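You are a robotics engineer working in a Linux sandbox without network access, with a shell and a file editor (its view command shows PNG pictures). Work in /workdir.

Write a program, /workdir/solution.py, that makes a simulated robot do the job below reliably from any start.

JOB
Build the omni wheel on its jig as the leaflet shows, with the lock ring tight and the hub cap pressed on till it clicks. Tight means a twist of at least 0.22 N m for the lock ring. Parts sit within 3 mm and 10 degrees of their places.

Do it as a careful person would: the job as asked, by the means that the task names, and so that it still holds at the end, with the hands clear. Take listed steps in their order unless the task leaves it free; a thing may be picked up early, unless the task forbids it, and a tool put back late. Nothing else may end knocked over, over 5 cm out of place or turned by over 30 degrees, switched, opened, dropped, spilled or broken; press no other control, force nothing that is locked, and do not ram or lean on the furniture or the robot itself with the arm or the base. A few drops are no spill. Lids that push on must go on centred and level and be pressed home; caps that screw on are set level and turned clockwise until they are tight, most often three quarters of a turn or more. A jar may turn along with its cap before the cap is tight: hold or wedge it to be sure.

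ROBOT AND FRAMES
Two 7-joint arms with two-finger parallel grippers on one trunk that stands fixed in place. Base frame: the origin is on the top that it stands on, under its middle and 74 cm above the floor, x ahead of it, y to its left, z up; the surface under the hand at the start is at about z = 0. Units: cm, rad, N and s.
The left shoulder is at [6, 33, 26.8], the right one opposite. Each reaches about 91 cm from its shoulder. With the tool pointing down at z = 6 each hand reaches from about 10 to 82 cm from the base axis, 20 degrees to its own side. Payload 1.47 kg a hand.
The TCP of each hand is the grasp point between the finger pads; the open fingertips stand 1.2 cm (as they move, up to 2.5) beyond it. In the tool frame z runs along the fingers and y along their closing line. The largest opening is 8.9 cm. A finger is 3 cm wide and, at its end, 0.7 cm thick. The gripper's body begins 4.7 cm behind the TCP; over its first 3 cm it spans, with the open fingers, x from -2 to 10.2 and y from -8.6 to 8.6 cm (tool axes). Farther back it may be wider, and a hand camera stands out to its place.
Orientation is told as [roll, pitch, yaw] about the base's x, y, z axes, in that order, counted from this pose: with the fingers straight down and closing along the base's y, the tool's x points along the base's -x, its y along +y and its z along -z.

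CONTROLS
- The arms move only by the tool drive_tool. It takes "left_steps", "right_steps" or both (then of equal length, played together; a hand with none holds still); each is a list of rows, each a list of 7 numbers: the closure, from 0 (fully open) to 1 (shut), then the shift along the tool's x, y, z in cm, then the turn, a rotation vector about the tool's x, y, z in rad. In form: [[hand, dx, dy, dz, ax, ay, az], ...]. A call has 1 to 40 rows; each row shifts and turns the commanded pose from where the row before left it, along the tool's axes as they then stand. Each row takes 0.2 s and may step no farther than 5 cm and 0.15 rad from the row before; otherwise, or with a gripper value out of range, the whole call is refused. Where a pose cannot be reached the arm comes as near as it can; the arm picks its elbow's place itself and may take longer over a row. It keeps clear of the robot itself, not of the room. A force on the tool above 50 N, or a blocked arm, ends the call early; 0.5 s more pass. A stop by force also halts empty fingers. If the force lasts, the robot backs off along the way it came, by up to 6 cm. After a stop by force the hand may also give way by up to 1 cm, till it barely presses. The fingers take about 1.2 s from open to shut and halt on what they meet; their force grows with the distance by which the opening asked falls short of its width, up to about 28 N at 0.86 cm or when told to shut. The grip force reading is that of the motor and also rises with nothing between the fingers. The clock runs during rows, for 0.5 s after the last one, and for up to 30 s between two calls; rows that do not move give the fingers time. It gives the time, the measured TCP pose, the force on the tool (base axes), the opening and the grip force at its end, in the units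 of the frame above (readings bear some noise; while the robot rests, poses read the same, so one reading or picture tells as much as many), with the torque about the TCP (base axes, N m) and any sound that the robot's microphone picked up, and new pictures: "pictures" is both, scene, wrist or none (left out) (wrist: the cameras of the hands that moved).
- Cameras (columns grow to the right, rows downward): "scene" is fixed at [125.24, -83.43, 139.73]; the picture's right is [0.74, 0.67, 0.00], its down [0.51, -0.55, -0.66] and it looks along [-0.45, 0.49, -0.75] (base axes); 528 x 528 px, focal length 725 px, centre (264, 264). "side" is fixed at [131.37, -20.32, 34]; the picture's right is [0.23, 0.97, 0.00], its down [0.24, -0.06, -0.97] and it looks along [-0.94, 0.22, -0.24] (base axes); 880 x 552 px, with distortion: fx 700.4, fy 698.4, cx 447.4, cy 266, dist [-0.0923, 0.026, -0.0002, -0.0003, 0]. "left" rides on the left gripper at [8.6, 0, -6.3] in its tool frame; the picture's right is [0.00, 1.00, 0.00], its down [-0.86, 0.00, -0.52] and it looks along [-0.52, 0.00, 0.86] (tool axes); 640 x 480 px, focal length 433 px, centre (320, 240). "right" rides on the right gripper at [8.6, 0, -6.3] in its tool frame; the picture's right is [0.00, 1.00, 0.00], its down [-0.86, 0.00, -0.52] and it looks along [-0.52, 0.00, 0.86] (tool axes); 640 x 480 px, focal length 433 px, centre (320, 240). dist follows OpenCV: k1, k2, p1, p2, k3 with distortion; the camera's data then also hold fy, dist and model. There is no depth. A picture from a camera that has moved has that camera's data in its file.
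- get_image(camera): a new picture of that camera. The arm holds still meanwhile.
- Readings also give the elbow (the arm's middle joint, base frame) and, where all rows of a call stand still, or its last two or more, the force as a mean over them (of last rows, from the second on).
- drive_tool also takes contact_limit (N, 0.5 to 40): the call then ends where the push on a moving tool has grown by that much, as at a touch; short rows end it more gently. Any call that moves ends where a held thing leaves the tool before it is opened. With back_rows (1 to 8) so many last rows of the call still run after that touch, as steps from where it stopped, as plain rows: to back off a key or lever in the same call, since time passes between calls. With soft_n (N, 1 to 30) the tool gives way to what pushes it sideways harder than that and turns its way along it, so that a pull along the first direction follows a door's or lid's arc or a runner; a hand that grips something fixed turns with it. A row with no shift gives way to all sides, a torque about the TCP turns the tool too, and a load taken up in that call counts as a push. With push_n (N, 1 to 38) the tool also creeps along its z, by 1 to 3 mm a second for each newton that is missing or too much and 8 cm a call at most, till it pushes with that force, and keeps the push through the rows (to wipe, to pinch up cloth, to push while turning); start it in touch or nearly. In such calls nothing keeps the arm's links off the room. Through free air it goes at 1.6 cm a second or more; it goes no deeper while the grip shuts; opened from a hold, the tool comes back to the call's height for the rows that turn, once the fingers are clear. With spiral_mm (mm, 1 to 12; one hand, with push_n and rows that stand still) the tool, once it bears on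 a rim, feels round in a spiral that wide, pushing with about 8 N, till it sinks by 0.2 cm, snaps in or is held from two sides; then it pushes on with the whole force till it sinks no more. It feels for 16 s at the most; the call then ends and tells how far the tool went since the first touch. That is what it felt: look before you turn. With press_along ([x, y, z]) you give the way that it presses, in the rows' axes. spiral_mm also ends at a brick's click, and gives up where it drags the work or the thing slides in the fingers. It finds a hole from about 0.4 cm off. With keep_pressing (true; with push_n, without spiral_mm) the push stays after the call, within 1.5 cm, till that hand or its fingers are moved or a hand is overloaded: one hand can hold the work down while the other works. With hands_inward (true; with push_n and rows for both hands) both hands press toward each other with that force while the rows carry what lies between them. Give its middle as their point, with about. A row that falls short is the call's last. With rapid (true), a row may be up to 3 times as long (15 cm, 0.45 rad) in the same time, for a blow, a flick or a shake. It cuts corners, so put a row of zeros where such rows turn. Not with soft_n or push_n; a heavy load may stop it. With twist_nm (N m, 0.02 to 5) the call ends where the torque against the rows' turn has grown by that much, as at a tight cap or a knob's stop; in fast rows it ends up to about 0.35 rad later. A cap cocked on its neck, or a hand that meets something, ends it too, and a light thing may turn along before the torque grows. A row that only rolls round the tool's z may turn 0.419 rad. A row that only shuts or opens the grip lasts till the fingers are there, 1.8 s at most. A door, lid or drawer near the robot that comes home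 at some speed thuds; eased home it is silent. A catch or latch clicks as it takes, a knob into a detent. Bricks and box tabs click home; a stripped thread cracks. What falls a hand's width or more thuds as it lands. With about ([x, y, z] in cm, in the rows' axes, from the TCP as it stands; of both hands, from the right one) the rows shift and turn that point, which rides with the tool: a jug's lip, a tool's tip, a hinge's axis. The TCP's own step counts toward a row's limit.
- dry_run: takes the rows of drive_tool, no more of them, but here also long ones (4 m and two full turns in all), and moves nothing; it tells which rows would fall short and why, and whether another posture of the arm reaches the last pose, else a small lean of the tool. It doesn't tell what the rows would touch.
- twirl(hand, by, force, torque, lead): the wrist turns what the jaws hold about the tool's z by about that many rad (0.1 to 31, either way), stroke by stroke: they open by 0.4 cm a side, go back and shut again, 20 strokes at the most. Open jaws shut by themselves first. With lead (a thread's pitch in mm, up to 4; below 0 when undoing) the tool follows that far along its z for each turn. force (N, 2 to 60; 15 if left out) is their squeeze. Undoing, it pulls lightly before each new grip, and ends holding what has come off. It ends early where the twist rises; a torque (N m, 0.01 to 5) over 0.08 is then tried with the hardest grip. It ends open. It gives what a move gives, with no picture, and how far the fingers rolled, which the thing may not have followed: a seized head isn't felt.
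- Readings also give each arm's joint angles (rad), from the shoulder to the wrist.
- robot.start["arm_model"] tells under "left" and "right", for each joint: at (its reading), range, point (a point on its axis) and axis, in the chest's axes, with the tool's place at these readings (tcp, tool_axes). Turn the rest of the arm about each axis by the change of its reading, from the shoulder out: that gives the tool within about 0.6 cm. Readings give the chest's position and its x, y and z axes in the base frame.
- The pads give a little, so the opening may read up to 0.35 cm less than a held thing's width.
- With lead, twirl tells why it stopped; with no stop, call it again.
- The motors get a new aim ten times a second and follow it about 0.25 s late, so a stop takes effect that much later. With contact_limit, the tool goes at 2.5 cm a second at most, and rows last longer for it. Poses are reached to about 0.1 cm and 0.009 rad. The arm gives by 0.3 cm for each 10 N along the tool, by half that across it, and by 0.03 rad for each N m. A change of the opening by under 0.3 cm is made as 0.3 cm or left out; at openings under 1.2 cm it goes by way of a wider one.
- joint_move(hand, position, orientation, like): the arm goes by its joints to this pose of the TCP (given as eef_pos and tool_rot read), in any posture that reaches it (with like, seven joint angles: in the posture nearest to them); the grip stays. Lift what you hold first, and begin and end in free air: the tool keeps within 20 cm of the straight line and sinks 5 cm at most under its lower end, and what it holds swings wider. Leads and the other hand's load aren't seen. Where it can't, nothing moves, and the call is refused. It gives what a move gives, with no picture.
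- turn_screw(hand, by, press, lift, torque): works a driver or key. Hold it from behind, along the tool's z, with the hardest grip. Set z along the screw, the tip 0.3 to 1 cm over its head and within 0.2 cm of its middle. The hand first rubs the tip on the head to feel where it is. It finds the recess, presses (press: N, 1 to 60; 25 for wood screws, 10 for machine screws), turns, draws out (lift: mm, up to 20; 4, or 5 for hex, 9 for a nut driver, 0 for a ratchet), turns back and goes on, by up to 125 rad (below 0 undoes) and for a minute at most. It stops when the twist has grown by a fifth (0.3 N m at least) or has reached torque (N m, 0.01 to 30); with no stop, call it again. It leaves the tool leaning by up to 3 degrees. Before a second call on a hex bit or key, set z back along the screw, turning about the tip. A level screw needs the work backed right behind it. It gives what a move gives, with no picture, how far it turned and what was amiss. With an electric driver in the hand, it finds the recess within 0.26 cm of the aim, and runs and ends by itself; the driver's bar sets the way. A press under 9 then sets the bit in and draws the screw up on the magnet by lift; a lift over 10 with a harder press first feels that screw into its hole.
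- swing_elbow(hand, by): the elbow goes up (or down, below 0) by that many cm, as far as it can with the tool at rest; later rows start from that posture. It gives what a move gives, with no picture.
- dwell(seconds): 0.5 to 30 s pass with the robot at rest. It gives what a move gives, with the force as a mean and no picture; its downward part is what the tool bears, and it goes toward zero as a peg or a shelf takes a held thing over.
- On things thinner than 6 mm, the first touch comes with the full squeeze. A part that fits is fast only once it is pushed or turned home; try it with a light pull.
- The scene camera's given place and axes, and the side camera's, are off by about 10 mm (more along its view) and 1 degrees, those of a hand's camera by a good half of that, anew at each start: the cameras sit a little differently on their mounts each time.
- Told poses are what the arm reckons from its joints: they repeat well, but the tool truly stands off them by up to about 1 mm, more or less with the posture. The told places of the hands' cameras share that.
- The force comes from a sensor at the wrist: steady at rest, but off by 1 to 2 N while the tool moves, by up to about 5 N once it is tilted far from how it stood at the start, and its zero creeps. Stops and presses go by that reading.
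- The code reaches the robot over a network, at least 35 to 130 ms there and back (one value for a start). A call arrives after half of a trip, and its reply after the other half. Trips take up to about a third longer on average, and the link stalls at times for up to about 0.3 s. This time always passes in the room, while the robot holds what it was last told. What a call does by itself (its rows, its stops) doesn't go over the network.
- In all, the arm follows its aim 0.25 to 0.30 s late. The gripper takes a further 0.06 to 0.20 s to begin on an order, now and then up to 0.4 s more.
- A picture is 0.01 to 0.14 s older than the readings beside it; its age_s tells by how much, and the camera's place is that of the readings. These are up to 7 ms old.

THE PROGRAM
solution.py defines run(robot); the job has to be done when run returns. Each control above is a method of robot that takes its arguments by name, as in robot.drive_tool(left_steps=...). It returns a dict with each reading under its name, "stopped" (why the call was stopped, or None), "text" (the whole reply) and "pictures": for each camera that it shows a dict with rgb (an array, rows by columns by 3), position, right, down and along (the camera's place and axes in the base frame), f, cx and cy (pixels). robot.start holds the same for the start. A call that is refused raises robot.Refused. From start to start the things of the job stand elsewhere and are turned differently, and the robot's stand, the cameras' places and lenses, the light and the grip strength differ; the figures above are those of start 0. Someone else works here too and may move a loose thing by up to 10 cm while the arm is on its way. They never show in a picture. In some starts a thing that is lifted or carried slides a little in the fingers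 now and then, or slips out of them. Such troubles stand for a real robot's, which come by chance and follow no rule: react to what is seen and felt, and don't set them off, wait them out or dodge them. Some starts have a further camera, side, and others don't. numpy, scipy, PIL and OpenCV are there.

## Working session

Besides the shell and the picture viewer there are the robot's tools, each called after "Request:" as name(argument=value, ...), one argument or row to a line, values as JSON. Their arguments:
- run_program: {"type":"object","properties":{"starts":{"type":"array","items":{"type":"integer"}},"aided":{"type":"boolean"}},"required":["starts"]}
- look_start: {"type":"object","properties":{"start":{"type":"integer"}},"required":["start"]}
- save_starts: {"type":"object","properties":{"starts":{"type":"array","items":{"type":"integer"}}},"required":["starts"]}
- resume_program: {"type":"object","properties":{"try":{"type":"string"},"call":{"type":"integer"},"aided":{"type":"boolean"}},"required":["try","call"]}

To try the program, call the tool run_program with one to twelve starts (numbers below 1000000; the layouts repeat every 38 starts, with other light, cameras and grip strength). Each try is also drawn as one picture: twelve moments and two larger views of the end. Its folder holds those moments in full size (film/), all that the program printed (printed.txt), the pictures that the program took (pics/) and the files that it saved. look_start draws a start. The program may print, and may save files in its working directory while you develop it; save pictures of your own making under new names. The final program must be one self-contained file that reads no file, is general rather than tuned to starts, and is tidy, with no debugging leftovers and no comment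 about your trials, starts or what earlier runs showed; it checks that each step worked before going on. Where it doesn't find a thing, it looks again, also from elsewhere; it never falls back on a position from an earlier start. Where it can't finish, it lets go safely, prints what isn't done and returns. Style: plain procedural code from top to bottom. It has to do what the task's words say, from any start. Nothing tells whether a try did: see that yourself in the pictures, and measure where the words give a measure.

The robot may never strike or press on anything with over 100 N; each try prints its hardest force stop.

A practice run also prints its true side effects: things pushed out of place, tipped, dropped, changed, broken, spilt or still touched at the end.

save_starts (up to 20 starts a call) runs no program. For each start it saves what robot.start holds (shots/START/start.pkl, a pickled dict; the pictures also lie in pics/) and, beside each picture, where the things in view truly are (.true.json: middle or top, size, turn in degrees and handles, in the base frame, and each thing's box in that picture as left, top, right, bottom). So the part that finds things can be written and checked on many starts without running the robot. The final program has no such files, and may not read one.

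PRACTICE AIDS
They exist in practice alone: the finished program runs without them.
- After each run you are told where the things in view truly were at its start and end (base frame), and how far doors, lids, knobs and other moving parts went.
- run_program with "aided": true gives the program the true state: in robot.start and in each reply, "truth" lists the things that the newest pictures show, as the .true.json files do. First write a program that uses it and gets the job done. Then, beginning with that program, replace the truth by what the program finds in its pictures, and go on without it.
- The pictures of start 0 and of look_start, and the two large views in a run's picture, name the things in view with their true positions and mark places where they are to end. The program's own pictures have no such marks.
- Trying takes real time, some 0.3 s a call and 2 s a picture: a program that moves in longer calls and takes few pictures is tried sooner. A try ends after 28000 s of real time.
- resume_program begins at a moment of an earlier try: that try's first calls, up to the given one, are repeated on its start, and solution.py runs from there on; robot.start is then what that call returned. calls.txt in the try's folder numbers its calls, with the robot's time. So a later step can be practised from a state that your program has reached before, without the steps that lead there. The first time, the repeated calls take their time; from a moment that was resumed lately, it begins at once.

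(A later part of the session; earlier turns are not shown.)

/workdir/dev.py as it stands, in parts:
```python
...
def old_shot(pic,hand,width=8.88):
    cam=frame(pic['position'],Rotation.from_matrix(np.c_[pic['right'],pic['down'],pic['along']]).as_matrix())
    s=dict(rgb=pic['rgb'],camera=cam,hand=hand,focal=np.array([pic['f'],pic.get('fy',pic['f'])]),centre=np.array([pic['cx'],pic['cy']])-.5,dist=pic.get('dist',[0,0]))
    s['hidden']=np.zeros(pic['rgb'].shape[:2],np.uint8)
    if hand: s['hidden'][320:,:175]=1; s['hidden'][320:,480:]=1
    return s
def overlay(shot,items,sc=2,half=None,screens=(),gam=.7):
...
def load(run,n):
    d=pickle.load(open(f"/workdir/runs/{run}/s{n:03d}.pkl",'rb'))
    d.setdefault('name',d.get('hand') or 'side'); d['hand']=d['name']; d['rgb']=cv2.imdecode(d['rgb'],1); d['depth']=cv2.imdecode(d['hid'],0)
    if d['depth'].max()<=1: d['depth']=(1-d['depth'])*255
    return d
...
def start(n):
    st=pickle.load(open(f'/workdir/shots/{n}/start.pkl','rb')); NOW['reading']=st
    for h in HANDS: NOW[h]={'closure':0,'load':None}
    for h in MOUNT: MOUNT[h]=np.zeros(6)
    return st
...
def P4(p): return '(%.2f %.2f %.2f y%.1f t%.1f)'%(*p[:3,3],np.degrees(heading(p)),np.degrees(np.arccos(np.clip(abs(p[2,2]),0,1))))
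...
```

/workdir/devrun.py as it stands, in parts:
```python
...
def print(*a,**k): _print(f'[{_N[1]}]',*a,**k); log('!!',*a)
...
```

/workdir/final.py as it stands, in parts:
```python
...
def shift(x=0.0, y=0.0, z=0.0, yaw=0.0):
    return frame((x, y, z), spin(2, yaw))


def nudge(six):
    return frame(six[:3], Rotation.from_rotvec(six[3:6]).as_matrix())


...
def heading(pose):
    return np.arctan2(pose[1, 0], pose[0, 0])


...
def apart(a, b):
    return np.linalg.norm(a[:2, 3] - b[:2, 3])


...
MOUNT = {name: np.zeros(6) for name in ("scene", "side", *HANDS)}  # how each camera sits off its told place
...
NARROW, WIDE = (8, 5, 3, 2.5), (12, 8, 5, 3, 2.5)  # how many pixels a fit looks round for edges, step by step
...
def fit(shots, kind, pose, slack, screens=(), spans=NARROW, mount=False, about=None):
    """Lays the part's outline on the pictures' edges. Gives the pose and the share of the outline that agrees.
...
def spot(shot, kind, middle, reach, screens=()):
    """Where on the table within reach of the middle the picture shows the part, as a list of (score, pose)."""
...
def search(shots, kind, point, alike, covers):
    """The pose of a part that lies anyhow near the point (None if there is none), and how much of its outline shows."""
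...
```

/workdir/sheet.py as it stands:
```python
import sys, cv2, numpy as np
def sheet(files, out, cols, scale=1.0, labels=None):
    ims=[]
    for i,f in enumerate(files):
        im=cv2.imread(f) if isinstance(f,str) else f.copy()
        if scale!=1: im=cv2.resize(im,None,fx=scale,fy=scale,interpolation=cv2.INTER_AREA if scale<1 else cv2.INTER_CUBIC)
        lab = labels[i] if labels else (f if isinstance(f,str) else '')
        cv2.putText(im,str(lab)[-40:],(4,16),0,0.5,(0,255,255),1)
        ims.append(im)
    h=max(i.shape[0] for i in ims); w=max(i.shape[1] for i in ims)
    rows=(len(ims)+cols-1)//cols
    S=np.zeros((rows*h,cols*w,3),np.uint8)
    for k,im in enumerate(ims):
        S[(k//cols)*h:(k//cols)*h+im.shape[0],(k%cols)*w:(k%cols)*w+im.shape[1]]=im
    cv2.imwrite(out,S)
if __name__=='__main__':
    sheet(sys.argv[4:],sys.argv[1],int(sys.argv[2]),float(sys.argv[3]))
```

Request:
run_program(
  starts=[2074,2075,2076,2077,2078,2079,2080,2081,2082,2083,2084,2085],
  aided=false,
)

```text
start 2074: the program ran to its end; ended at 824 s after 490 calls; force stops 0; side effects: none; picture: runs/061_start2074/film.png
truly, at the start (base frame, cm): wheel hub middle [15.7, -22.5, 2.8], turned 40.0 degrees; grooved plate middle [22.4, 3.0, 0.5], turned -41.0 degrees; cover plate middle [27.3, 24.9, 0.7], turned 105.0 degrees; roller middle [24.6, -35.2, 2.4], turned 173.0 degrees; roller middle [23.6, -43.1, 2.4], turned -7.0 degrees; roller middle [29.6, -35.8, 2.4], turned 173.0 degrees; roller middle [28.6, -43.7, 2.4], turned -7.0 degrees; roller middle [34.6, -36.4, 2.4], turned 173.0 degrees; roller middle [33.6, -44.3, 2.4], turned 173.0 degrees; lock ring middle [46.9, -42.5, 0.6], turned -171.0 degrees; hub cap middle [31.4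, -26.1, 0.8], turned 34.0 degrees; wheel leaflet middle [53.5, -13.4, 13.3], turned -97.0 degrees; roller board middle [29.1, -39.8, 0.7], turned -97.0 degrees
truly, at the end (base frame, cm): wheel hub middle [31.5, -15.0, 5.3], turned -34.0 degrees; grooved plate middle [31.5, -15.0, 4.2], turned -34.0 degrees; cover plate middle [31.5, -15.0, 5.3], turned 26.0 degrees; roller middle [35.8, -17.9, 4.3], turned -34.0 degrees; roller middle [27.2, -12.0, 4.3], turned -34.0 degrees; roller middle [31.9, -9.9, 4.3], turned 86.0 degrees; roller middle [31.1, -20.2, 4.3], turned 86.0 degrees; roller middle [36.2, -12.7, 4.3], turned 26.0 degrees; roller middle [26.8, -17.3, 4.3], turned 26.0 degrees; lock ring middle [31.5, -15.0, 6.5], turned -147.0 degrees; hub cap middle [31.5, -15.0, 8.2], turned 49.0 degrees; wheel leaflet middle [53.5, -13.4, 13.3], turned -97.0 degrees; roller board middle [29.2, -39.8, 0.7], turned -97.0 degrees
The wheel is built.

start 2075: the program ran to its end; ended at 734 s after 468 calls; force stops 0; side effects: none; picture: runs/061_start2075/film.png
truly, at the start (base frame, cm): wheel hub middle [37.7, 9.0, 2.8], turned -7.0 degrees; grooved plate middle [-10.5, 18.9, 0.5], turned -135.0 degrees; cover plate middle [11.3, 15.6, 0.7], turned -141.0 degrees; roller middle [42.5, -18.7, 2.4], turned -145.0 degrees; roller middle [47.0, -25.3, 2.4], turned 35.0 degrees; roller middle [46.6, -15.9, 2.4], turned -145.0 degrees; roller middle [51.1, -22.5, 2.4], turned 35.0 degrees; roller middle [50.6, -13.0, 2.4], turned -145.0 degrees; roller middle [55.2, -19.5, 2.4], turned -145.0 degrees; lock ring middle [32.4, 14.7, 0.6], turned 35.0 degrees; hub cap middle [38.3, -7.4, 0.8], turned 35.0 degrees; wheel leaflet middle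 [47.9, 23.1, 13.3], turned -47.0 degrees; roller board middle [48.8, -19.2, 0.7], turned -55.0 degrees
truly, at the end (base frame, cm): wheel hub middle [25.8, 4.6, 5.3], turned -48.0 degrees; grooved plate middle [25.9, 4.6, 4.1], turned -107.0 degrees; cover plate middle [25.9, 4.6, 5.3], turned -167.0 degrees; roller middle [20.8, 3.5, 4.3], turned -167.0 degrees; roller middle [24.3, -0.4, 4.3], turned 72.0 degrees; roller middle [22.4, 8.4, 4.3], turned 132.0 degrees; roller middle [27.4, 9.5, 4.3], turned 73.0 degrees; roller middle [29.3, 0.8, 4.3], turned -48.0 degrees; roller middle [30.9, 5.7, 4.3], turned 12.0 degrees; lock ring middle [25.8, 4.6, 6.5], turned 8.0 degrees; hub cap middle [25.8, 4.6, 8.2], turned 67.0 degrees; wheel leaflet middle [47.9, 23.1, 13.3], turned -47.0 degrees; roller board middle [48.9, -19.1, 0.7], turned -55.0 degrees
The wheel is built.

start 2076: the program ran to its end; ended at 686 s after 447 calls; force stops 0; side effects: none; picture: runs/061_start2076/film.png
truly, at the start (base frame, cm): wheel hub middle [32.6, -18.6, 2.8], turned 68.0 degrees; grooved plate middle [7.1, 14.9, 0.5], turned -63.0 degrees; cover plate middle [27.4, 23.7, 0.7], turned -49.0 degrees; roller middle [49.3, -23.9, 2.4], turned -148.0 degrees; roller middle [53.5, -30.7, 2.4], turned 32.0 degrees; roller middle [53.5, -21.3, 2.4], turned -148.0 degrees; roller middle [57.7, -28.1, 2.4], turned 32.0 degrees; roller middle [57.7, -18.6, 2.4], turned -148.0 degrees; roller middle [62.0, -25.3, 2.4], turned -148.0 degrees; lock ring middle [44.2, -10.5, 0.6], turned 15.0 degrees; hub cap middle [38.1, -26.1, 0.8], turned -83.0 degrees; wheel leaflet middle [58.7, 9.4, 13.3], turned -46.0 degrees; roller board middle [55.6, -24.7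, 0.7], turned -58.0 degrees
truly, at the end (base frame, cm): wheel hub middle [32.9, -2.5, 5.3], turned 72.0 degrees; grooved plate middle [32.9, -2.5, 4.1], turned -47.0 degrees; cover plate middle [32.9, -2.5, 5.3], turned -108.0 degrees; roller middle [34.5, 2.4, 4.3], turned 72.0 degrees; roller middle [38.0, -1.4, 4.3], turned -167.0 degrees; roller middle [31.3, -7.5, 4.3], turned 73.0 degrees; roller middle [27.9, -3.6, 4.3], turned -168.0 degrees; roller middle [29.4, 1.3, 4.3], turned 132.0 degrees; roller middle [36.4, -6.4, 4.3], turned 132.0 degrees; lock ring middle [32.9, -2.5, 6.5], turned -45.0 degrees; hub cap middle [32.9, -2.5, 8.2], turned -8.0 degrees; wheel leaflet middle [58.7, 9.4, 13.3], turned -46.0 degrees; roller board middle [55.7, -24.6, 0.7], turned -57.0 degrees
The wheel is built.

start 2077: the program ran to its end; ended at 714 s after 460 calls; force stops 0; side effects: none; picture: runs/061_start2077/film.png
truly, at the start (base frame, cm): wheel hub middle [24.5, 1.0, 2.8], turned 159.0 degrees; grooved plate middle [42.5, 55.5, 0.5], turned 26.0 degrees; cover plate middle [53.8, 33.2, 0.7], turned -18.0 degrees; roller middle [31.4, -10.9, 2.4], turned -177.0 degrees; roller middle [31.7, -18.9, 2.4], turned 3.0 degrees; roller middle [36.4, -10.6, 2.4], turned -177.0 degrees; roller middle [36.7, -18.6, 2.4], turned 3.0 degrees; roller middle [41.4, -10.3, 2.4], turned -177.0 degrees; roller middle [41.8, -18.3, 2.4], turned -177.0 degrees; lock ring middle [24.9, 31.9, 0.6], turned 126.0 degrees; hub cap middle [42.5, -2.2, 0.8], turned -86.0 degrees; roller board middle [36.6, -14.6, 0.7], turned -87.0 degrees; wheel leaflet middle [66.7, -0.9, 13.3], turned -89.0 degrees
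truly, at the end (base frame, cm): wheel hub middle [41.5, 15.0, 5.3], turned 147.0 degrees; grooved plate middle [41.5, 15.0, 4.1], turned 26.0 degrees; cover plate middle [41.5, 15.0, 5.3], turned -33.0 degrees; roller middle [36.8, 12.8, 4.3], turned 27.0 degrees; roller middle [46.1, 17.3, 4.3], turned 26.0 degrees; roller middle [37.2, 18.0, 4.3], turned -34.0 degrees; roller middle [41.1, 9.9, 4.3], turned -94.0 degrees; roller middle [45.9, 12.2, 4.3], turned 146.0 degrees; roller middle [41.8, 20.2, 4.3], turned 86.0 degrees; lock ring middle [41.5, 15.0, 6.5], turned 88.0 degrees; hub cap middle [41.5, 15.0, 8.2], turned -72.0 degrees; wheel leaflet middle [66.7, -0.9, 13.3], turned -89.0 degrees; roller board middle [36.8, -14.6, 0.7], turned -87.0 degrees
hub: no hand reaches it
The wheel is built.

start 2078: the program ran to its end; ended at 898 s after 537 calls; force stops 0; side effects: none; picture: runs/061_start2078/film.png
truly, at the start (base frame, cm): wheel hub middle [17.3, -3.3, 2.8], turned 77.0 degrees; grooved plate middle [14.6, 12.1, 0.5], turned 83.0 degrees; cover plate middle [38.9, -0.6, 0.7], turned 174.0 degrees; roller middle [10.5, -48.3, 2.4], turned -154.0 degrees; roller middle [13.9, -55.6, 2.4], turned 26.0 degrees; roller middle [15.0, -46.1, 2.4], turned -154.0 degrees; roller middle [18.4, -53.4, 2.4], turned 26.0 degrees; roller middle [19.5, -44.0, 2.4], turned -154.0 degrees; roller middle [23.0, -51.1, 2.4], turned -154.0 degrees; lock ring middle [2.4, -13.2, 0.6], turned 131.0 degrees; hub cap middle [25.7, -7.7, 0.8], turned -118.0 degrees; wheel leaflet middle [47.4, -37.3, 13.3], turned -89.0 degrees; roller board middle [16.7, -49.8, 0.7], turned -64.0 degrees
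truly, at the end (base frame, cm): wheel hub middle [21.5, -20.0, 5.3], turned 85.0 degrees; grooved plate middle [21.5, -20.0, 4.2], turned 84.0 degrees; cover plate middle [21.5, -20.0, 5.3], turned 144.0 degrees; roller middle [17.3, -16.9, 4.3], turned -35.0 degrees; roller middle [25.7, -23.1, 4.3], turned 144.0 degrees; roller middle [16.7, -22.2, 4.3], turned 24.0 degrees; roller middle [22.0, -14.9, 4.3], turned 84.0 degrees; roller middle [21.0, -25.2, 4.3], turned -97.0 degrees; roller middle [26.2, -17.9, 4.3], turned 24.0 degrees; lock ring middle [21.5, -20.0, 6.5], turned 141.0 degrees; hub cap middle [21.5, -20.0, 8.2], turned -134.0 degrees; wheel leaflet middle [47.4, -37.3, 13.3], turned -89.0 degrees; roller board middle [16.9, -49.7, 0.7], turned -64.0 degrees
hub: no hand reaches it
cover plate: the grip is not right
The wheel is built.

start 2079: the program ran to its end; ended at 794 s after 508 calls; force stops 0; side effects: none; picture: runs/061_start2079/film.png
truly, at the start (base frame, cm): wheel hub middle [40.6, -14.0, 2.8], turned -104.0 degrees; grooved plate middle [17.5, -3.8, 0.5], turned 178.0 degrees; cover plate middle [35.6, 5.3, 0.7], turned -115.0 degrees; roller middle [30.1, -46.0, 2.4], turned -150.0 degrees; roller middle [34.0, -53.0, 2.4], turned 30.0 degrees; roller middle [34.4, -43.5, 2.4], turned -150.0 degrees; roller middle [38.3, -50.5, 2.4], turned 30.0 degrees; roller middle [38.8, -41.1, 2.4], turned -150.0 degrees; roller middle [42.8, -48.0, 2.4], turned -150.0 degrees; lock ring middle [14.8, -42.2, 0.6], turned 120.0 degrees; hub cap middle [45.6, -26.8, 0.8], turned -134.0 degrees; wheel leaflet middle [59.6, -29.2, 13.3], turned -88.0 degrees
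truly, at the end (base frame, cm): wheel hub middle [31.5, -25.0, 5.3], turned -94.0 degrees; grooved plate middle [31.5, -25.0, 4.2], turned -154.0 degrees; cover plate middle [31.5, -25.0, 5.3], turned -154.0 degrees; roller middle [31.0, -30.2, 4.3], turned 86.0 degrees; roller middle [31.8, -19.8, 4.3], turned 86.0 degrees; roller middle [27.2, -22.1, 4.3], turned -34.0 degrees; roller middle [26.8, -27.2, 4.3], turned -155.0 degrees; roller middle [36.2, -22.7, 4.3], turned -155.0 degrees; roller middle [35.7, -27.9, 4.3], turned -34.0 degrees; lock ring middle [31.5, -25.0, 6.5], turned -94.0 degrees; hub cap middle [31.5, -25.0, 8.2], turned -135.0 degrees; wheel leaflet middle [59.6, -29.2, 13.3], turned -88.0 degrees; roller board middle [36.2, -47.2, 0.7], turned -60.0 degrees
hub: joint_move was refused: it found no way there; nothing moved
hub: joint_move was refused: it found no way there; nothing moved
The wheel is built.

start 2080: the program ran to its end; ended at 952 s after 596 calls; force stops 0; side effects: none; picture: runs/061_start2080/film.png
truly, at the start (base frame, cm): wheel hub middle [6.5, 12.8, 2.8], turned -41.0 degrees; grooved plate middle [-7.7, 21.2, 0.5], turned 20.0 degrees; cover plate middle [18.4, 22.0, 0.7], turned 83.0 degrees; roller middle [42.3, -11.1, 2.4], turned -117.0 degrees; roller middle [49.4, -14.8, 2.4], turned 63.0 degrees; roller middle [44.6, -6.6, 2.4], turned -117.0 degrees; roller middle [51.6, -10.4, 2.4], turned 63.0 degrees; roller middle [46.8, -2.2, 2.4], turned -117.0 degrees; roller middle [54.0, -5.8, 2.4], turned -117.0 degrees; lock ring middle [28.1, -23.5, 0.6], turned 96.0 degrees; hub cap middle [48.9, -29.2, 0.8], turned 157.0 degrees; wheel leaflet middle [52.8, 18.9, 13.3],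 turned -42.0 degrees; roller board middle [48.1, -8.5, 0.7], turned -27.0 degrees
truly, at the end (base frame, cm): wheel hub middle [25.8, 4.6, 5.3], turned -49.0 degrees; grooved plate middle [25.8, 4.6, 4.1], turned -49.0 degrees; cover plate middle [25.9, 4.6, 5.3], turned 11.0 degrees; roller middle [29.3, 0.6, 4.3], turned 131.0 degrees; roller middle [27.5, 9.5, 4.3], turned 71.0 degrees; roller middle [31.0, 5.6, 4.3], turned -169.0 degrees; roller middle [22.5, 8.5, 4.3], turned 132.0 degrees; roller middle [24.2, -0.3, 4.3], turned -109.0 degrees; roller middle [20.7, 3.6, 4.3], turned 11.0 degrees; lock ring middle [25.8, 4.6, 6.5], turned 126.0 degrees; hub cap middle [25.8, 4.6, 8.2], turned 28.0 degrees; wheel leaflet middle [52.8, 18.9, 13.3], turned -42.0 degrees; roller board middle [48.1, -8.6, 0.7], turned -27.0 degrees
hub: it slipped out of the fingers
hub cap: it isn't home
The wheel is built.

start 2081: the program ran to its end; ended at 736 s after 476 calls; force stops 0; side effects: none; picture: runs/061_start2081/film.png
truly, at the start (base frame, cm): wheel hub middle [52.8, 14.2, 2.8], turned -9.0 degrees; grooved plate middle [72.9, 0.4, 0.5], turned -62.0 degrees; cover plate middle [75.0, -20.6, 0.7], turned 95.0 degrees; roller middle [37.6, 8.8, 2.4], turned 64.0 degrees; roller middle [30.4, 12.3, 2.4], turned -116.0 degrees; roller middle [35.4, 4.2, 2.4], turned 64.0 degrees; roller middle [28.2, 7.8, 2.4], turned -116.0 degrees; roller middle [33.2, -0.3, 2.4], turned 64.0 degrees; roller middle [26.0, 3.2, 2.4], turned 64.0 degrees; lock ring middle [45.6, -17.9, 0.6], turned -94.0 degrees; hub cap middle [27.8, -11.0, 0.8], turned 105.0 degrees; wheel leaflet middle [43.3, -36.0, 13.3], turned 180.0 degrees; roller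 board middle [31.8, 6.0, 0.7], turned 154.0 degrees
truly, at the end (base frame, cm): wheel hub middle [50.0, -6.5, 5.3], turned -5.0 degrees; grooved plate middle [50.0, -6.5, 4.2], turned -65.0 degrees; cover plate middle [50.0, -6.5, 5.3], turned 115.0 degrees; roller middle [52.2, -11.2, 4.3], turned -65.0 degrees; roller middle [53.0, -2.2, 4.3], turned -124.0 degrees; roller middle [44.9, -6.0, 4.3], turned -5.0 degrees; roller middle [47.8, -1.8, 4.3], turned 115.0 degrees; roller middle [47.1, -10.7, 4.3], turned 55.0 degrees; roller middle [55.2, -6.9, 4.3], turned -5.0 degrees; lock ring middle [50.0, -6.5, 6.5], turned -103.0 degrees; hub cap middle [50.0, -6.5, 8.2], turned 89.0 degrees; roller board middle [31.8, 6.0, 0.7], turned 154.0 degrees; wheel leaflet middle [43.3, -36.0, 13.3], turned 180.0 degrees
The wheel is built.

start 2082: the program ran to its end; ended at 853 s after 542 calls; force stops 0; side effects: none; picture: runs/061_start2082/film.png
truly, at the start (base frame, cm): wheel hub middle [28.1, -13.9, 2.8], turned -103.0 degrees; grooved plate middle [22.3, 19.0, 0.5], turned -50.0 degrees; cover plate middle [53.7, 30.1, 0.7], turned -27.0 degrees; roller middle [27.8, -24.2, 2.4], turned 158.0 degrees; roller middle [24.6, -31.6, 2.4], turned -22.0 degrees; roller middle [32.4, -26.1, 2.4], turned 158.0 degrees; roller middle [29.3, -33.5, 2.4], turned -22.0 degrees; roller middle [37.0, -28.0, 2.4], turned 158.0 degrees; roller middle [34.0, -35.4, 2.4], turned 158.0 degrees; lock ring middle [27.5, -2.5, 0.6], turned 146.0 degrees; hub cap middle [53.0, -18.8, 0.8], turned -24.0 degrees; wheel leaflet middle [69.6, -11.3, 13.3], turned -92.0 degrees; roller board middle [30.8, -29.8, 0.7], turned -112.0 degrees
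truly, at the end (base frame, cm): wheel hub middle [41.5, -5.0, 5.3], turned -94.0 degrees; grooved plate middle [41.6, -5.0, 4.2], turned -95.0 degrees; cover plate middle [41.5, -5.0, 5.3], turned -35.0 degrees; roller middle [36.8, -7.2, 4.3], turned -154.0 degrees; roller middle [45.9, -8.0, 4.3], turned 146.0 degrees; roller middle [46.2, -2.8, 4.3], turned 25.0 degrees; roller middle [41.2, -10.2, 4.3], turned 85.0 degrees; roller middle [37.3, -2.1, 4.3], turned 145.0 degrees; roller middle [42.0, 0.2, 4.3], turned -95.0 degrees; lock ring middle [41.5, -5.0, 6.5], turned 138.0 degrees; hub cap middle [41.5, -5.0, 8.2], turned -26.0 degrees; wheel leaflet middle [69.6, -11.3, 13.3], turned -92.0 degrees; roller board middle [30.9, -29.9, 0.7], turned -112.0 degrees
cover plate: the grip is not right
cover plate: it slipped out of the fingers
The wheel is built.

start 2083: the program ran to its end; ended at 409 s after 232 calls; force stops 0; side effects: none; picture: runs/061_start2083/film.png
truly, at the start (base frame, cm): wheel hub middle [15.8, -0.9, 2.8], turned 96.0 degrees; grooved plate middle [29.1, 12.2, 0.5], turned -77.0 degrees; cover plate middle [37.9, 30.4, 0.7], turned -138.0 degrees; roller middle [23.8, -24.3, 2.4], turned -179.0 degrees; roller middle [23.8, -32.3, 2.4], turned 1.0 degrees; roller middle [28.8, -24.2, 2.4], turned -179.0 degrees; roller middle [28.8, -32.2, 2.4], turned 1.0 degrees; roller middle [33.8, -24.1, 2.4], turned -179.0 degrees; roller middle [33.9, -32.1, 2.4], turned -179.0 degrees; lock ring middle [31.3, -13.7, 0.6], turned -66.0 degrees; hub cap middle [41.8, 10.1, 0.8], turned -60.0 degrees; wheel leaflet middle [68.5, -10.3, 13.3], turned -94.0 degrees; roller board middle [28.8, -28.2, 0.7],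 turned -89.0 degrees
truly, at the end (base frame, cm): wheel hub middle [15.8, -0.9, 2.8], turned 96.0 degrees; grooved plate middle [29.1, 12.2, 0.5], turned -77.0 degrees; cover plate middle [37.9, 30.4, 0.7], turned -138.0 degrees; roller middle [23.8, -24.3, 2.4], turned -179.0 degrees; roller middle [23.8, -32.3, 2.4], turned 1.0 degrees; roller middle [28.8, -24.2, 2.4], turned -179.0 degrees; roller middle [28.8, -32.2, 2.4], turned 1.0 degrees; roller middle [33.8, -24.1, 2.4], turned -179.0 degrees; roller middle [33.9, -32.1, 2.4], turned -179.0 degrees; lock ring middle [31.3, -13.7, 0.6], turned -66.0 degrees; hub cap middle [41.8, 10.1, 0.8], turned -60.0 degrees
Stopped: the jig is nowhere to be seen.
Not put on: hub, grooved plate, roller, cover plate, lock ring, hub cap.

start 2084: the program ran to its end; ended at 995 s after 622 calls; force stops 0; side effects: none; picture: runs/061_start2084/film.png
truly, at the start (base frame, cm): wheel hub middle [40.9, -23.5, 2.8], turned 86.0 degrees; grooved plate middle [27.7, -6.0, 0.5], turned 162.0 degrees; cover plate middle [48.2, -1.8, 0.7], turned 53.0 degrees; roller middle [24.5, -45.5, 2.4], turned 176.0 degrees; roller middle [23.8, -53.5, 2.4], turned -4.0 degrees; roller middle [29.5, -45.9, 2.4], turned 176.0 degrees; roller middle [28.8, -53.8, 2.4], turned -4.0 degrees; roller middle [34.5, -46.3, 2.4], turned 176.0 degrees; roller middle [33.9, -54.2, 2.4], turned 176.0 degrees; lock ring middle [42.2, -42.9, 0.6], turned -105.0 degrees; hub cap middle [29.5, -69.3, 0.8], turned -170.0 degrees; wheel leaflet middle [60.8, -37.2, 13.3], turned -89.0 degrees; roller board middle [29.2, -49.9, 0.7], turned -94.0 degrees
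truly, at the end (base frame, cm): wheel hub middle [31.5, -30.0, 5.3], turned 85.0 degrees; grooved plate middle [31.5, -30.0, 4.1], turned 144.0 degrees; cover plate middle [31.5, -30.0, 5.3], turned 24.0 degrees; roller middle [35.7, -33.1, 4.3], turned 143.0 degrees; roller middle [26.7, -32.1, 4.3], turned 24.0 degrees; roller middle [32.0, -24.9, 4.3], turned 84.0 degrees; roller middle [27.2, -27.0, 4.3], turned 144.0 degrees; roller middle [36.2, -27.9, 4.3], turned 24.0 degrees; roller middle [30.9, -35.2, 4.3], turned -96.0 degrees; lock ring middle [31.5, -30.0, 6.5], turned -106.0 degrees; hub cap middle [31.5, -30.0, 8.2], turned -113.0 degrees; roller board middle [29.0, -49.9, 0.7], turned -95.0 degrees; wheel leaflet middle [60.8, -37.2, 13.3], turned -89.0 degrees
grooved plate: it slipped out of the fingers
grooved plate: it slipped out of the fingers
The wheel is built.

start 2085: the program ran to its end; ended at 790 s after 475 calls; force stops 0; side effects: none; picture: runs/061_start2085/film.png
truly, at the start (base frame, cm): wheel hub middle [15.0, 8.8, 2.8], turned 9.0 degrees; grooved plate middle [-4.3, 15.8, 0.5], turned 52.0 degrees; cover plate middle [19.2, 26.2, 0.7], turned -153.0 degrees; roller middle [46.5, -17.3, 2.4], turned -148.0 degrees; roller middle [50.6, -24.2, 2.4], turned 32.0 degrees; roller middle [50.7, -14.7, 2.4], turned -148.0 degrees; roller middle [54.9, -21.5, 2.4], turned 32.0 degrees; roller middle [55.0, -12.1, 2.4], turned -148.0 degrees; roller middle [59.2, -18.9, 2.4], turned -148.0 degrees; lock ring middle [42.5, 7.1, 0.6], turned 163.0 degrees; hub cap middle [19.7, -24.8, 0.8], turned -158.0 degrees; roller board middle [52.8, -18.1, 0.7], turned -58.0 degrees; wheel leaflet middle [55.3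, 18.3, 13.3], turned -45.0 degrees
truly, at the end (base frame, cm): wheel hub middle [29.3, 1.1, 5.3], turned -110.0 degrees; grooved plate middle [29.4, 1.1, 4.1], turned 9.0 degrees; cover plate middle [29.3, 1.1, 5.3], turned 128.0 degrees; roller middle [27.5, -3.7, 4.3], turned -111.0 degrees; roller middle [31.3, 5.9, 4.3], turned 69.0 degrees; roller middle [26.1, 5.2, 4.3], turned -51.0 degrees; roller middle [24.3, 0.3, 4.3], turned -171.0 degrees; roller middle [34.5, 1.8, 4.3], turned 8.0 degrees; roller middle [32.6, -3.0, 4.3], turned -51.0 degrees; lock ring middle [29.3, 1.1, 6.5], turned 148.0 degrees; hub cap middle [29.3, 1.1, 8.2], turned -127.0 degrees; wheel leaflet middle [55.3, 18.3, 13.3], turned -45.0 degrees; roller board middle [52.7, -18.2, 0.7], turned -58.0 degrees
The wheel is built.
```

View /workdir/runs/061_start2083/film.png

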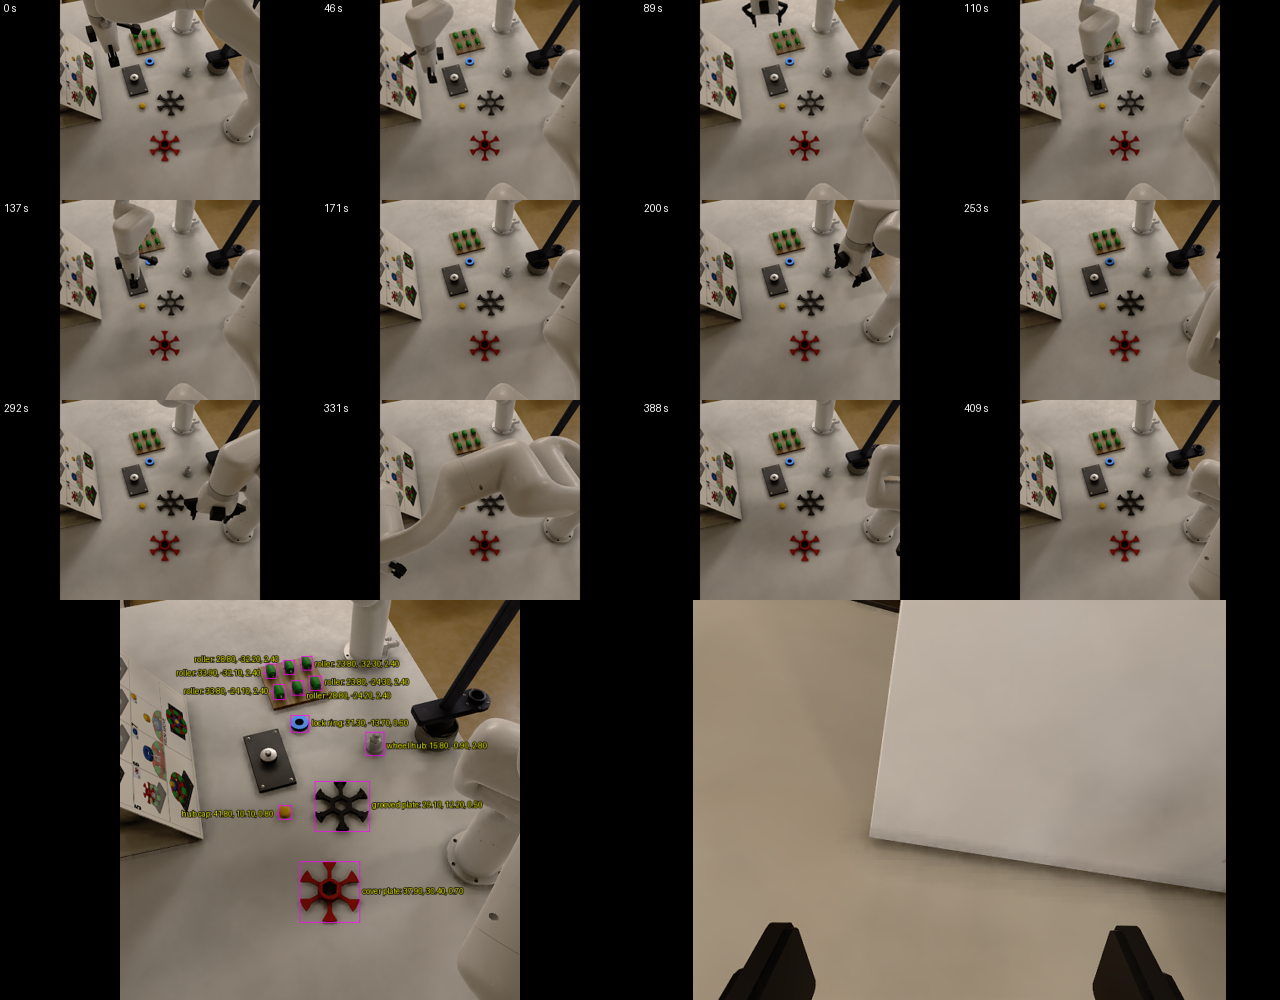

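```bash
cd /workdir; cp solution.py fallback_061.py; ls runs/061_start2083/pics | head -50; head -60 runs/061_start2083/calls.txt | tr '\n' ';'; cat dev.py; cat runs/061_start2083/pics/$(ls runs/061_start2083/pics | grep json | sed -n 5p)
```

```text
000_left.json
000_left.png
000_right.json
000_right.png
000_scene.json
000_scene.png
000_side.json
000_side.png
008_right.json
008_right.png
012_right.json
012_right.png
016_right.json
016_right.png
019_right.json
019_right.png
023_right.json
023_right.png
026_right.json
026_right.png
030_right.json
030_right.png
034_right.json
034_right.png
037_right.json
037_right.png
041_right.json
041_right.png
042_scene.json
042_scene.png
043_side.json
043_side.png
047_right.json
047_right.png
048_scene.json
048_scene.png
049_side.json
049_side.png
053_right.json
053_right.png
057_right.json
057_right.png
060_right.json
060_right.png
064_right.json
064_right.png
067_right.json
067_right.png
071_right.json
071_right.png
1 25.6 s joint_move;2 28.2 s joint_move;3 30.9 s joint_move;4 33.6 s joint_move;5 34.8 s dwell;6 34.9 s get_image;7 41.2 s joint_move;8 42.3 s dwell;9 42.4 s get_image;10 45.1 s joint_move;11 46.2 s dwell;12 46.4 s get_image;13 49.1 s joint_move;14 50.2 s dwell;15 50.3 s get_image;16 52.7 s joint_move;17 53.9 s dwell;18 54.0 s get_image;19 55.7 s joint_move;20 56.8 s dwell;21 56.9 s get_image;22 63.3 s joint_move;23 64.4 s dwell;24 64.5 s get_image;25 67.2 s joint_move;26 68.4 s dwell;27 68.5 s get_image;28 71.1 s joint_move;29 72.2 s dwell;30 72.3 s get_image;31 74.8 s joint_move;32 75.9 s dwell;33 76.0 s get_image;34 76.3 s get_image;35 76.5 s get_image;36 88.5 s joint_move;37 89.6 s dwell;38 89.8 s get_image;39 89.9 s get_image;40 90.0 s get_image;41 95.5 s joint_move;42 96.6 s dwell;43 96.7 s get_image;44 102.6 s joint_move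;45 103.7 s dwell;46 103.8 s get_image;47 106.4 s joint_move;48 107.5 s dwell;49 107.7 s get_image;50 110.3 s joint_move;51 111.4 s dwell;52 111.5 s get_image;53 114.0 s joint_move;54 115.1 s dwell;55 115.2 s get_image;56 116.9 s joint_move;57 118.0 s dwell;58 118.1 s get_image;59 118.2 s get_image;60 118.3 s get_image;import glob,pickle,json
for _f in sorted(glob.glob('/workdir/src/*.py')): exec(compile(open(_f).read(),_f,'exec'))
from sheet import sheet
np.set_printoptions(precision=3,suppress=True,linewidth=170)
def old_shot(pic,hand,width=8.88):
    cam=frame(pic['position'],Rotation.from_matrix(np.c_[pic['right'],pic['down'],pic['along']]).as_matrix())
    s=dict(rgb=pic['rgb'],camera=cam,hand=hand,focal=np.array([pic['f'],pic.get('fy',pic['f'])]),centre=np.array([pic['cx'],pic['cy']])-.5,dist=pic.get('dist',[0,0]))
    s['hidden']=np.zeros(pic['rgb'].shape[:2],np.uint8)
    if hand: s['hidden'][320:,:175]=1; s['hidden'][320:,480:]=1
    return s
def overlay(shot,items,sc=2,half=None,screens=(),gam=.7):
    im=cv2.resize(((shot['rgb'][:,:,::-1]/255.)**gam*280).clip(0,255).astype(np.uint8),None,fx=sc,fy=sc,interpolation=cv2.INTER_CUBIC)
    for kind,pose in items:
        p,n,t,f=edges(shot,kind,pose,2.5,screens)
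        if len(p)==0: continue
        uv=project(shot,apply(pose,p))
        for a,b,ok in zip(uv,t,f):
            cv2.circle(im,tuple((((a+.5)*sc-.5)*16).astype(int)),14,(0,255,255) if ok and np.linalg.norm(a-b)<1.2 else (255,0,255),-1,cv2.LINE_AA,4)
    if half:
        u,v=(project(shot,apply(items[0][1],[[0,0,1.]]))[0]*sc); im=cv2.getRectSubPix(im,(int(2*half*sc),)*2,(float(u),float(v)))
    return im
def load(run,n):
    d=pickle.load(open(f"/workdir/runs/{run}/s{n:03d}.pkl",'rb'))
    d.setdefault('name',d.get('hand') or 'side'); d['hand']=d['name']; d['rgb']=cv2.imdecode(d['rgb'],1); d['depth']=cv2.imdecode(d['hid'],0)
    if d['depth'].max()<=1: d['depth']=(1-d['depth'])*255
    return d
def tool_of(d,h=None):
    h=h or d['hand']; r=d['reading']
    return frame(r[h+'_eef_pos'],Rotation.from_euler('xyz',r[h+'_tool_rot']).as_matrix())@DOWN
def start(n):
    st=pickle.load(open(f'/workdir/shots/{n}/start.pkl','rb')); NOW['reading']=st
    for h in HANDS: NOW[h]={'closure':0,'load':None}
    for h in MOUNT: MOUNT[h]=np.zeros(6)
    return st
def things(n):
    T={}
    for f in glob.glob(f'/workdir/shots/{n}/pics/*.true.json'):
        for t in json.load(open(f))['things']: T[(t['name'],tuple(t['centre']))]=t
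    return list(T.values())
def restore(d):
    st=d['state']
    for k in('SEEN','BUILT','ROOM','MOUNT'): globals()[k].clear(); globals()[k].update(st[k])
    NOW.update(st['NOW']); NOW['reading']=d['reading']
V=lambda p:between(np.eye(4),p)
def P4(p): return '(%.2f %.2f %.2f y%.1f t%.1f)'%(*p[:3,3],np.degrees(heading(p)),np.degrees(np.arccos(np.clip(abs(p[2,2]),0,1))))
def tp(d,kind,near=None):
    T=[t for t in d['reading'].get('truth',[]) if t['name']=={'hub':'wheel hub'}.get(kind,kind)]
    if not T: return None
    t=min(T,key=lambda t:np.hypot(t['centre'][0]-near[0],t['centre'][1]-near[1])) if near is not None else T[0]
    return shift(*t['centre'][:2],t['centre'][2] if kind=='roller' else t['foot_top_z'][0],np.radians(t['yaw']+90*(kind=='roller')))
{"position": [25.17, -4.19, 27.34], "right": [0.0, 1.0, -0.0017], "down": [0.8559, 0.0007, 0.5173], "along": [0.5173, -0.0014, -0.8559], "f": 433.1, "cx": 320.0, "cy": 240.0, "age_s": 0.041}
```

Request:
save_starts(
  starts=[2083],
)

```text
shots/2083: start.pkl, pics/000_scene.true.json, pics/000_right.true.json, pics/000_left.true.json, pics/000_side.true.json
```

```bash
cd /workdir; cat > t40.py <<'EOF'
from dev import *
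R='runs/061_start2083/pics/'
def pic(n,name='right'):
    j=json.load(open(R+f'{n:03d}_{name}.json')); j['rgb']=cv2.imread(R+f'{n:03d}_{name}.png')[:,:,::-1].copy()
    s=old_shot(j,name); s['name']=name; s['depth']=((1-s.pop('hidden'))*255).astype(np.uint8); return s
if __name__=='__main__':
    st=start(2083)
    ims=[]
    first=pic(8)
    g=shift(41.5,-5)
    found=spot(first,'jig',g,12); print([(round(s,2),P4(p)) for s,p in found])
    shots=[pic(n) for n in (12,16,19,23)]
    pose,share=fit(shots,'jig',found[0][1],[1,1,.02,.004,.004,.1],spans=(24,18,*WIDE),mount=True)
    print(P4(pose),share,MOUNT['right']*[1,1,1,57,57,57])
    ims=[overlay(s,[('jig',pose)],sc=1) for s in [first]+shots]
    ims.append(np.zeros_like(ims[0]))
    cv2.imwrite('pics/o.png',np.vstack([np.hstack(ims[:3]),np.hstack(ims[3:])]))
EOF
python3 t40.py
```

```text
[(np.float64(0.83), '(42.87 -5.10 0.00 y91.7 t0.0)')]
(42.60 -5.31 0.00 y96.9 t0.9) 0.35449299258037925 [-1.699 -0.412 -0.054  0.789  3.541 -5.921]
```

View /workdir/pics/o.png

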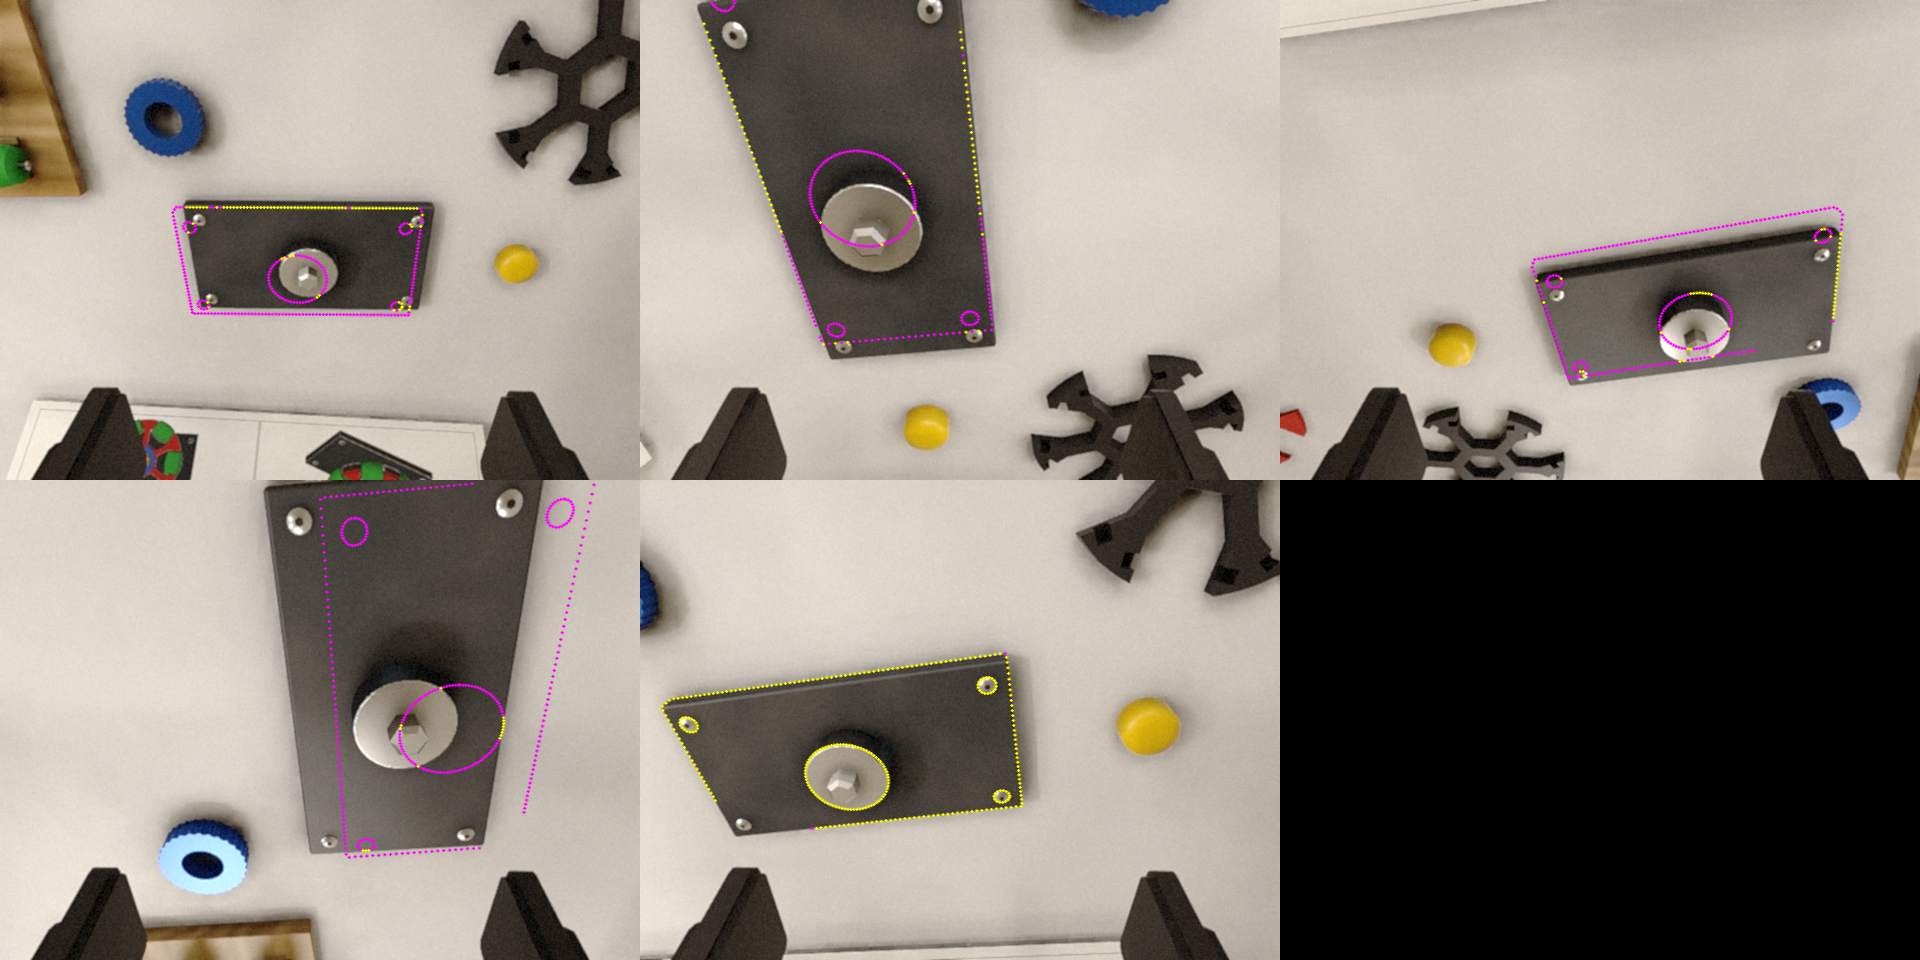

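```bash
cd /workdir; grep -h "fit calibrate" runs/05[0-6]*/log.txt runs/04[0-7]*/log.txt runs/03*/log.txt | wc -l; grep -h "fit calibrate" runs/056*/log.txt | head -8; python3 - <<'EOF'
import re,glob,numpy as np
M=[];S=[]
for f in glob.glob('/workdir/runs/*/log.txt'):
    for l in open(f):
        if 'fit calibrate' in l:
            m=re.findall(r'\[([-\d\. e]+)\]\s*$',l)
            if m:
                v=np.array(m[0].split(),float)
                sh=float(re.search(r'\) (\d\.\d\d)',l).group(1))
                if len(v)==6: M.append(v); S.append(sh)
M=np.array(M);S=np.array(S); M,i=np.unique(M.round(1),axis=0,return_index=True); S=S[i]
print(len(M),np.sort(S)[:20]); ok=S>.6; print(M[ok].std(0),np.abs(M[ok]).max(0))
EOF
```

```text
144
[23 t=59 r=77]   fit calibrate jig [2, 3, 4, 5] (39.92 -9.68 -0.00 y134.9 t0.2) 0.96  [-0.33  0.19 -1.02  0.13 -0.26 -0.57]
[47 t=109 r=134]   fit calibrate jig [7, 8, 9, 10] (39.88 -9.51 -0.00 y135.1 t0.0) 0.98  [ 0.39 -0.07 -0.48 -0.26 -0.15 -0.2 ]
[15 t=36 r=43]   fit calibrate jig [2, 3, 4, 5] (41.49 14.89 -0.00 y89.9 t0.1) 0.96  [-0.19  0.03 -1.64 -0.27 -0.06  1.13]
[39 t=78 r=80]   fit calibrate jig [7, 8, 9, 10] (41.63 14.96 0.00 y89.9 t0.1) 0.99  [0.02 0.04 0.3  0.2  0.31 0.13]
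[17 t=41 r=49]   fit calibrate jig [2, 3, 4, 5] (21.50 -19.99 0.00 y90.0 t0.2) 0.97  [-0.51 -0.18 -0.08  0.45  0.16  0.3 ]
[35 t=73 r=90]   fit calibrate jig [6, 7, 8, 9] (21.49 -19.97 -0.02 y90.1 t0.2) 0.90  [ 0.01 -0.29 -0.1  -0.19  0.04 -0.29]
[18 t=46 r=53]   fit calibrate jig [2, 3, 4, 5] (31.56 -24.90 0.00 y90.1 t0.1) 0.96  [ 0.53  0.12  0.55 -0.41 -0.   -0.29]
[42 t=91 r=107]   fit calibrate jig [7, 8, 9, 10] (31.53 -25.08 0.00 y90.0 t0.0) 0.95  [ 0.14 -0.04  0.39  0.35  0.77 -0.11]
315 [0.63 0.8  0.83 0.84 0.84 0.84 0.85 0.85 0.85 0.86 0.86 0.86 0.87 0.87
 0.87 0.87 0.88 0.88 0.88 0.88]
[0.33284166 0.32220893 0.72573442 0.38145152 0.33642946 0.40394302] [1.  0.9 2.3 1.2 1.  1.1]
```

```bash
cd /workdir; cat > t41.py <<'EOF'
from dev import *
import re,sys,time
from multiprocessing import Pool
sets=[]
for f in sorted(glob.glob('/workdir/runs/0[3-5]*/log.txt')):
    for l in open(f):
        m=re.search(r'fit calibrate jig \[([\d, ]+)\] \(([-\d\.]+) ([-\d\.]+) [-\d\.]+ y([-\d\.]+) t[\d\.]+\) (\d\.\d\d).*\[([-\d\. e]+)\]',l)
        if m and float(m.group(5))>.7:
            run=f.split('/')[-2]; ns=[int(x) for x in m.group(1).split(',')]
            import os
            if os.path.exists(f'/workdir/runs/{run}/s{ns[0]:03d}.pkl'):
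                sets.append((run,ns,shift(float(m.group(2)),float(m.group(3)),0,np.radians(float(m.group(4)))),np.array(m.group(6).split(),float)/[1,1,1,57,57,57]))
SIG=np.array([.33,.33,.73,.0066,.0066,.0066])
def old(shots,jig): return fit(shots,'jig',jig,[1,1,.02,.004,.004,.1],spans=(24,18,*WIDE),mount=True)
def wide(shots,jig): return fit(shots,'jig',jig,[1,1,.02,.004,.004,.1],spans=(60,45,34,24,18,*WIDE),mount=True)
def mean(shots,jig):
    F=[spot(s,'jig',jig,5) for s in shots]; P=[f[0][1] for f in F if f]
    j=jig.copy(); j[:2,3]=np.mean([p[:2,3] for p in P],0) if P else j[:2,3]
    return fit(shots,'jig',j,[1,1,.02,.004,.004,.1],spans=(60,45,34,24,18,*WIDE),mount=True)
def one(a):
    i,k=a; run,ns,jig,m=sets[i]; rng=np.random.default_rng(i*7+1)
    shots=[load(run,n) for n in ns]; h=shots[0]['name']
    err=rng.normal(0,1,6)*SIG*k
    for s in shots: s['camera']=s['camera']@nudge(m)@nudge(err)
    MOUNT[h]=np.zeros(6)
    f=spot(shots[rng.integers(len(shots))],'jig',jig,12)
    if not f: return None
    out=[]
    for method in (old,wide,mean):
        MOUNT[h]=np.zeros(6); t=time.time()
        p,sh=method(shots,f[0][1]); out.append((sh,apart(p,jig),time.time()-t))
    return out
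if __name__=='__main__':
    print(len(sets)); idx=range(0,len(sets),2)
    with Pool(2) as P:
        for k in (1,2,3):
            R=np.array([r for r in P.map(one,[(i,k) for i in idx]) if r]); 
            print(k,len(R),'ok',((R[...,0]>.7)&(R[...,1]<.15)).sum(0),'false accept',((R[...,0]>.55)&(R[...,1]>.15)).sum(0),'time',R[...,2].mean(0))
EOF
OMP_NUM_THREADS=1 timeout 550 python3 t41.py
```

```text
147
1 74 ok [72 74 74] false accept [0 0 0] time [0.153 0.188 0.611]
2 74 ok [49 70 74] false accept [0 0 0] time [0.182 0.227 0.738]
3 74 ok [27 57 65] false accept [0 0 0] time [0.174 0.216 0.704]
```

```bash
cd /workdir; python3 - <<'EOF'
s=open('t41.py').read()
s=s.replace("def one(a):",'''def mean2(shots,jig):
    F=[spot(s,'jig',jig,5) for s in shots]; P=[f[0][1] for f in F if f]
    j=jig.copy(); j[:2,3]=np.mean([p[:2,3] for p in P],0) if P else j[:2,3]
    return fit(shots,'jig',j,[1,1,.02,.004,.004,.1],spans=(100,80,60,45,34,24,18,*WIDE),mount=True)
def init(shots,jig):
    seen=[(s,f[0][1][:3,3]) for s in shots for f in [spot(s,'jig',jig,6)] if f]
    mid=np.mean([p for _,p in seen],0); h=shots[0]['name']
    MOUNT[h]=np.r_[np.mean([(mid-p)@s['camera'][:3,:3] for s,p in seen],0),0,0,0]
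    return fit(shots,'jig',shift(*mid,heading(jig)),[1,1,.02,.004,.004,.1],spans=(60,45,34,24,18,*WIDE),mount=True)
def wide2(shots,jig): return fit(shots,'jig',jig,[1,1,.02,.004,.004,.1],spans=(130,100,80,60,45,34,24,18,*WIDE),mount=True)
def one(a):''').replace("(old,wide,mean)","(mean,mean2,init,wide2)").replace("for k in (1,2,3)","for k in (0.5,2,3,4)")
open('t42.py','w').write(s)
EOF
OMP_NUM_THREADS=1 timeout 570 python3 t42.py
```

```text
147
0.5 74 ok [74 74 74 74] false accept [0 0 0 0] time [0.763 0.813 0.748 0.391]
2 74 ok [74 74 74 73] false accept [0 0 0 0] time [0.667 0.703 0.649 0.34 ]
3 74 ok [65 70 68 63] false accept [0 0 0 0] time [0.691 0.728 0.679 0.349]
4 74 ok [55 60 62 55] false accept [0 0 0 0] time [0.675 0.714 0.669 0.333]
```

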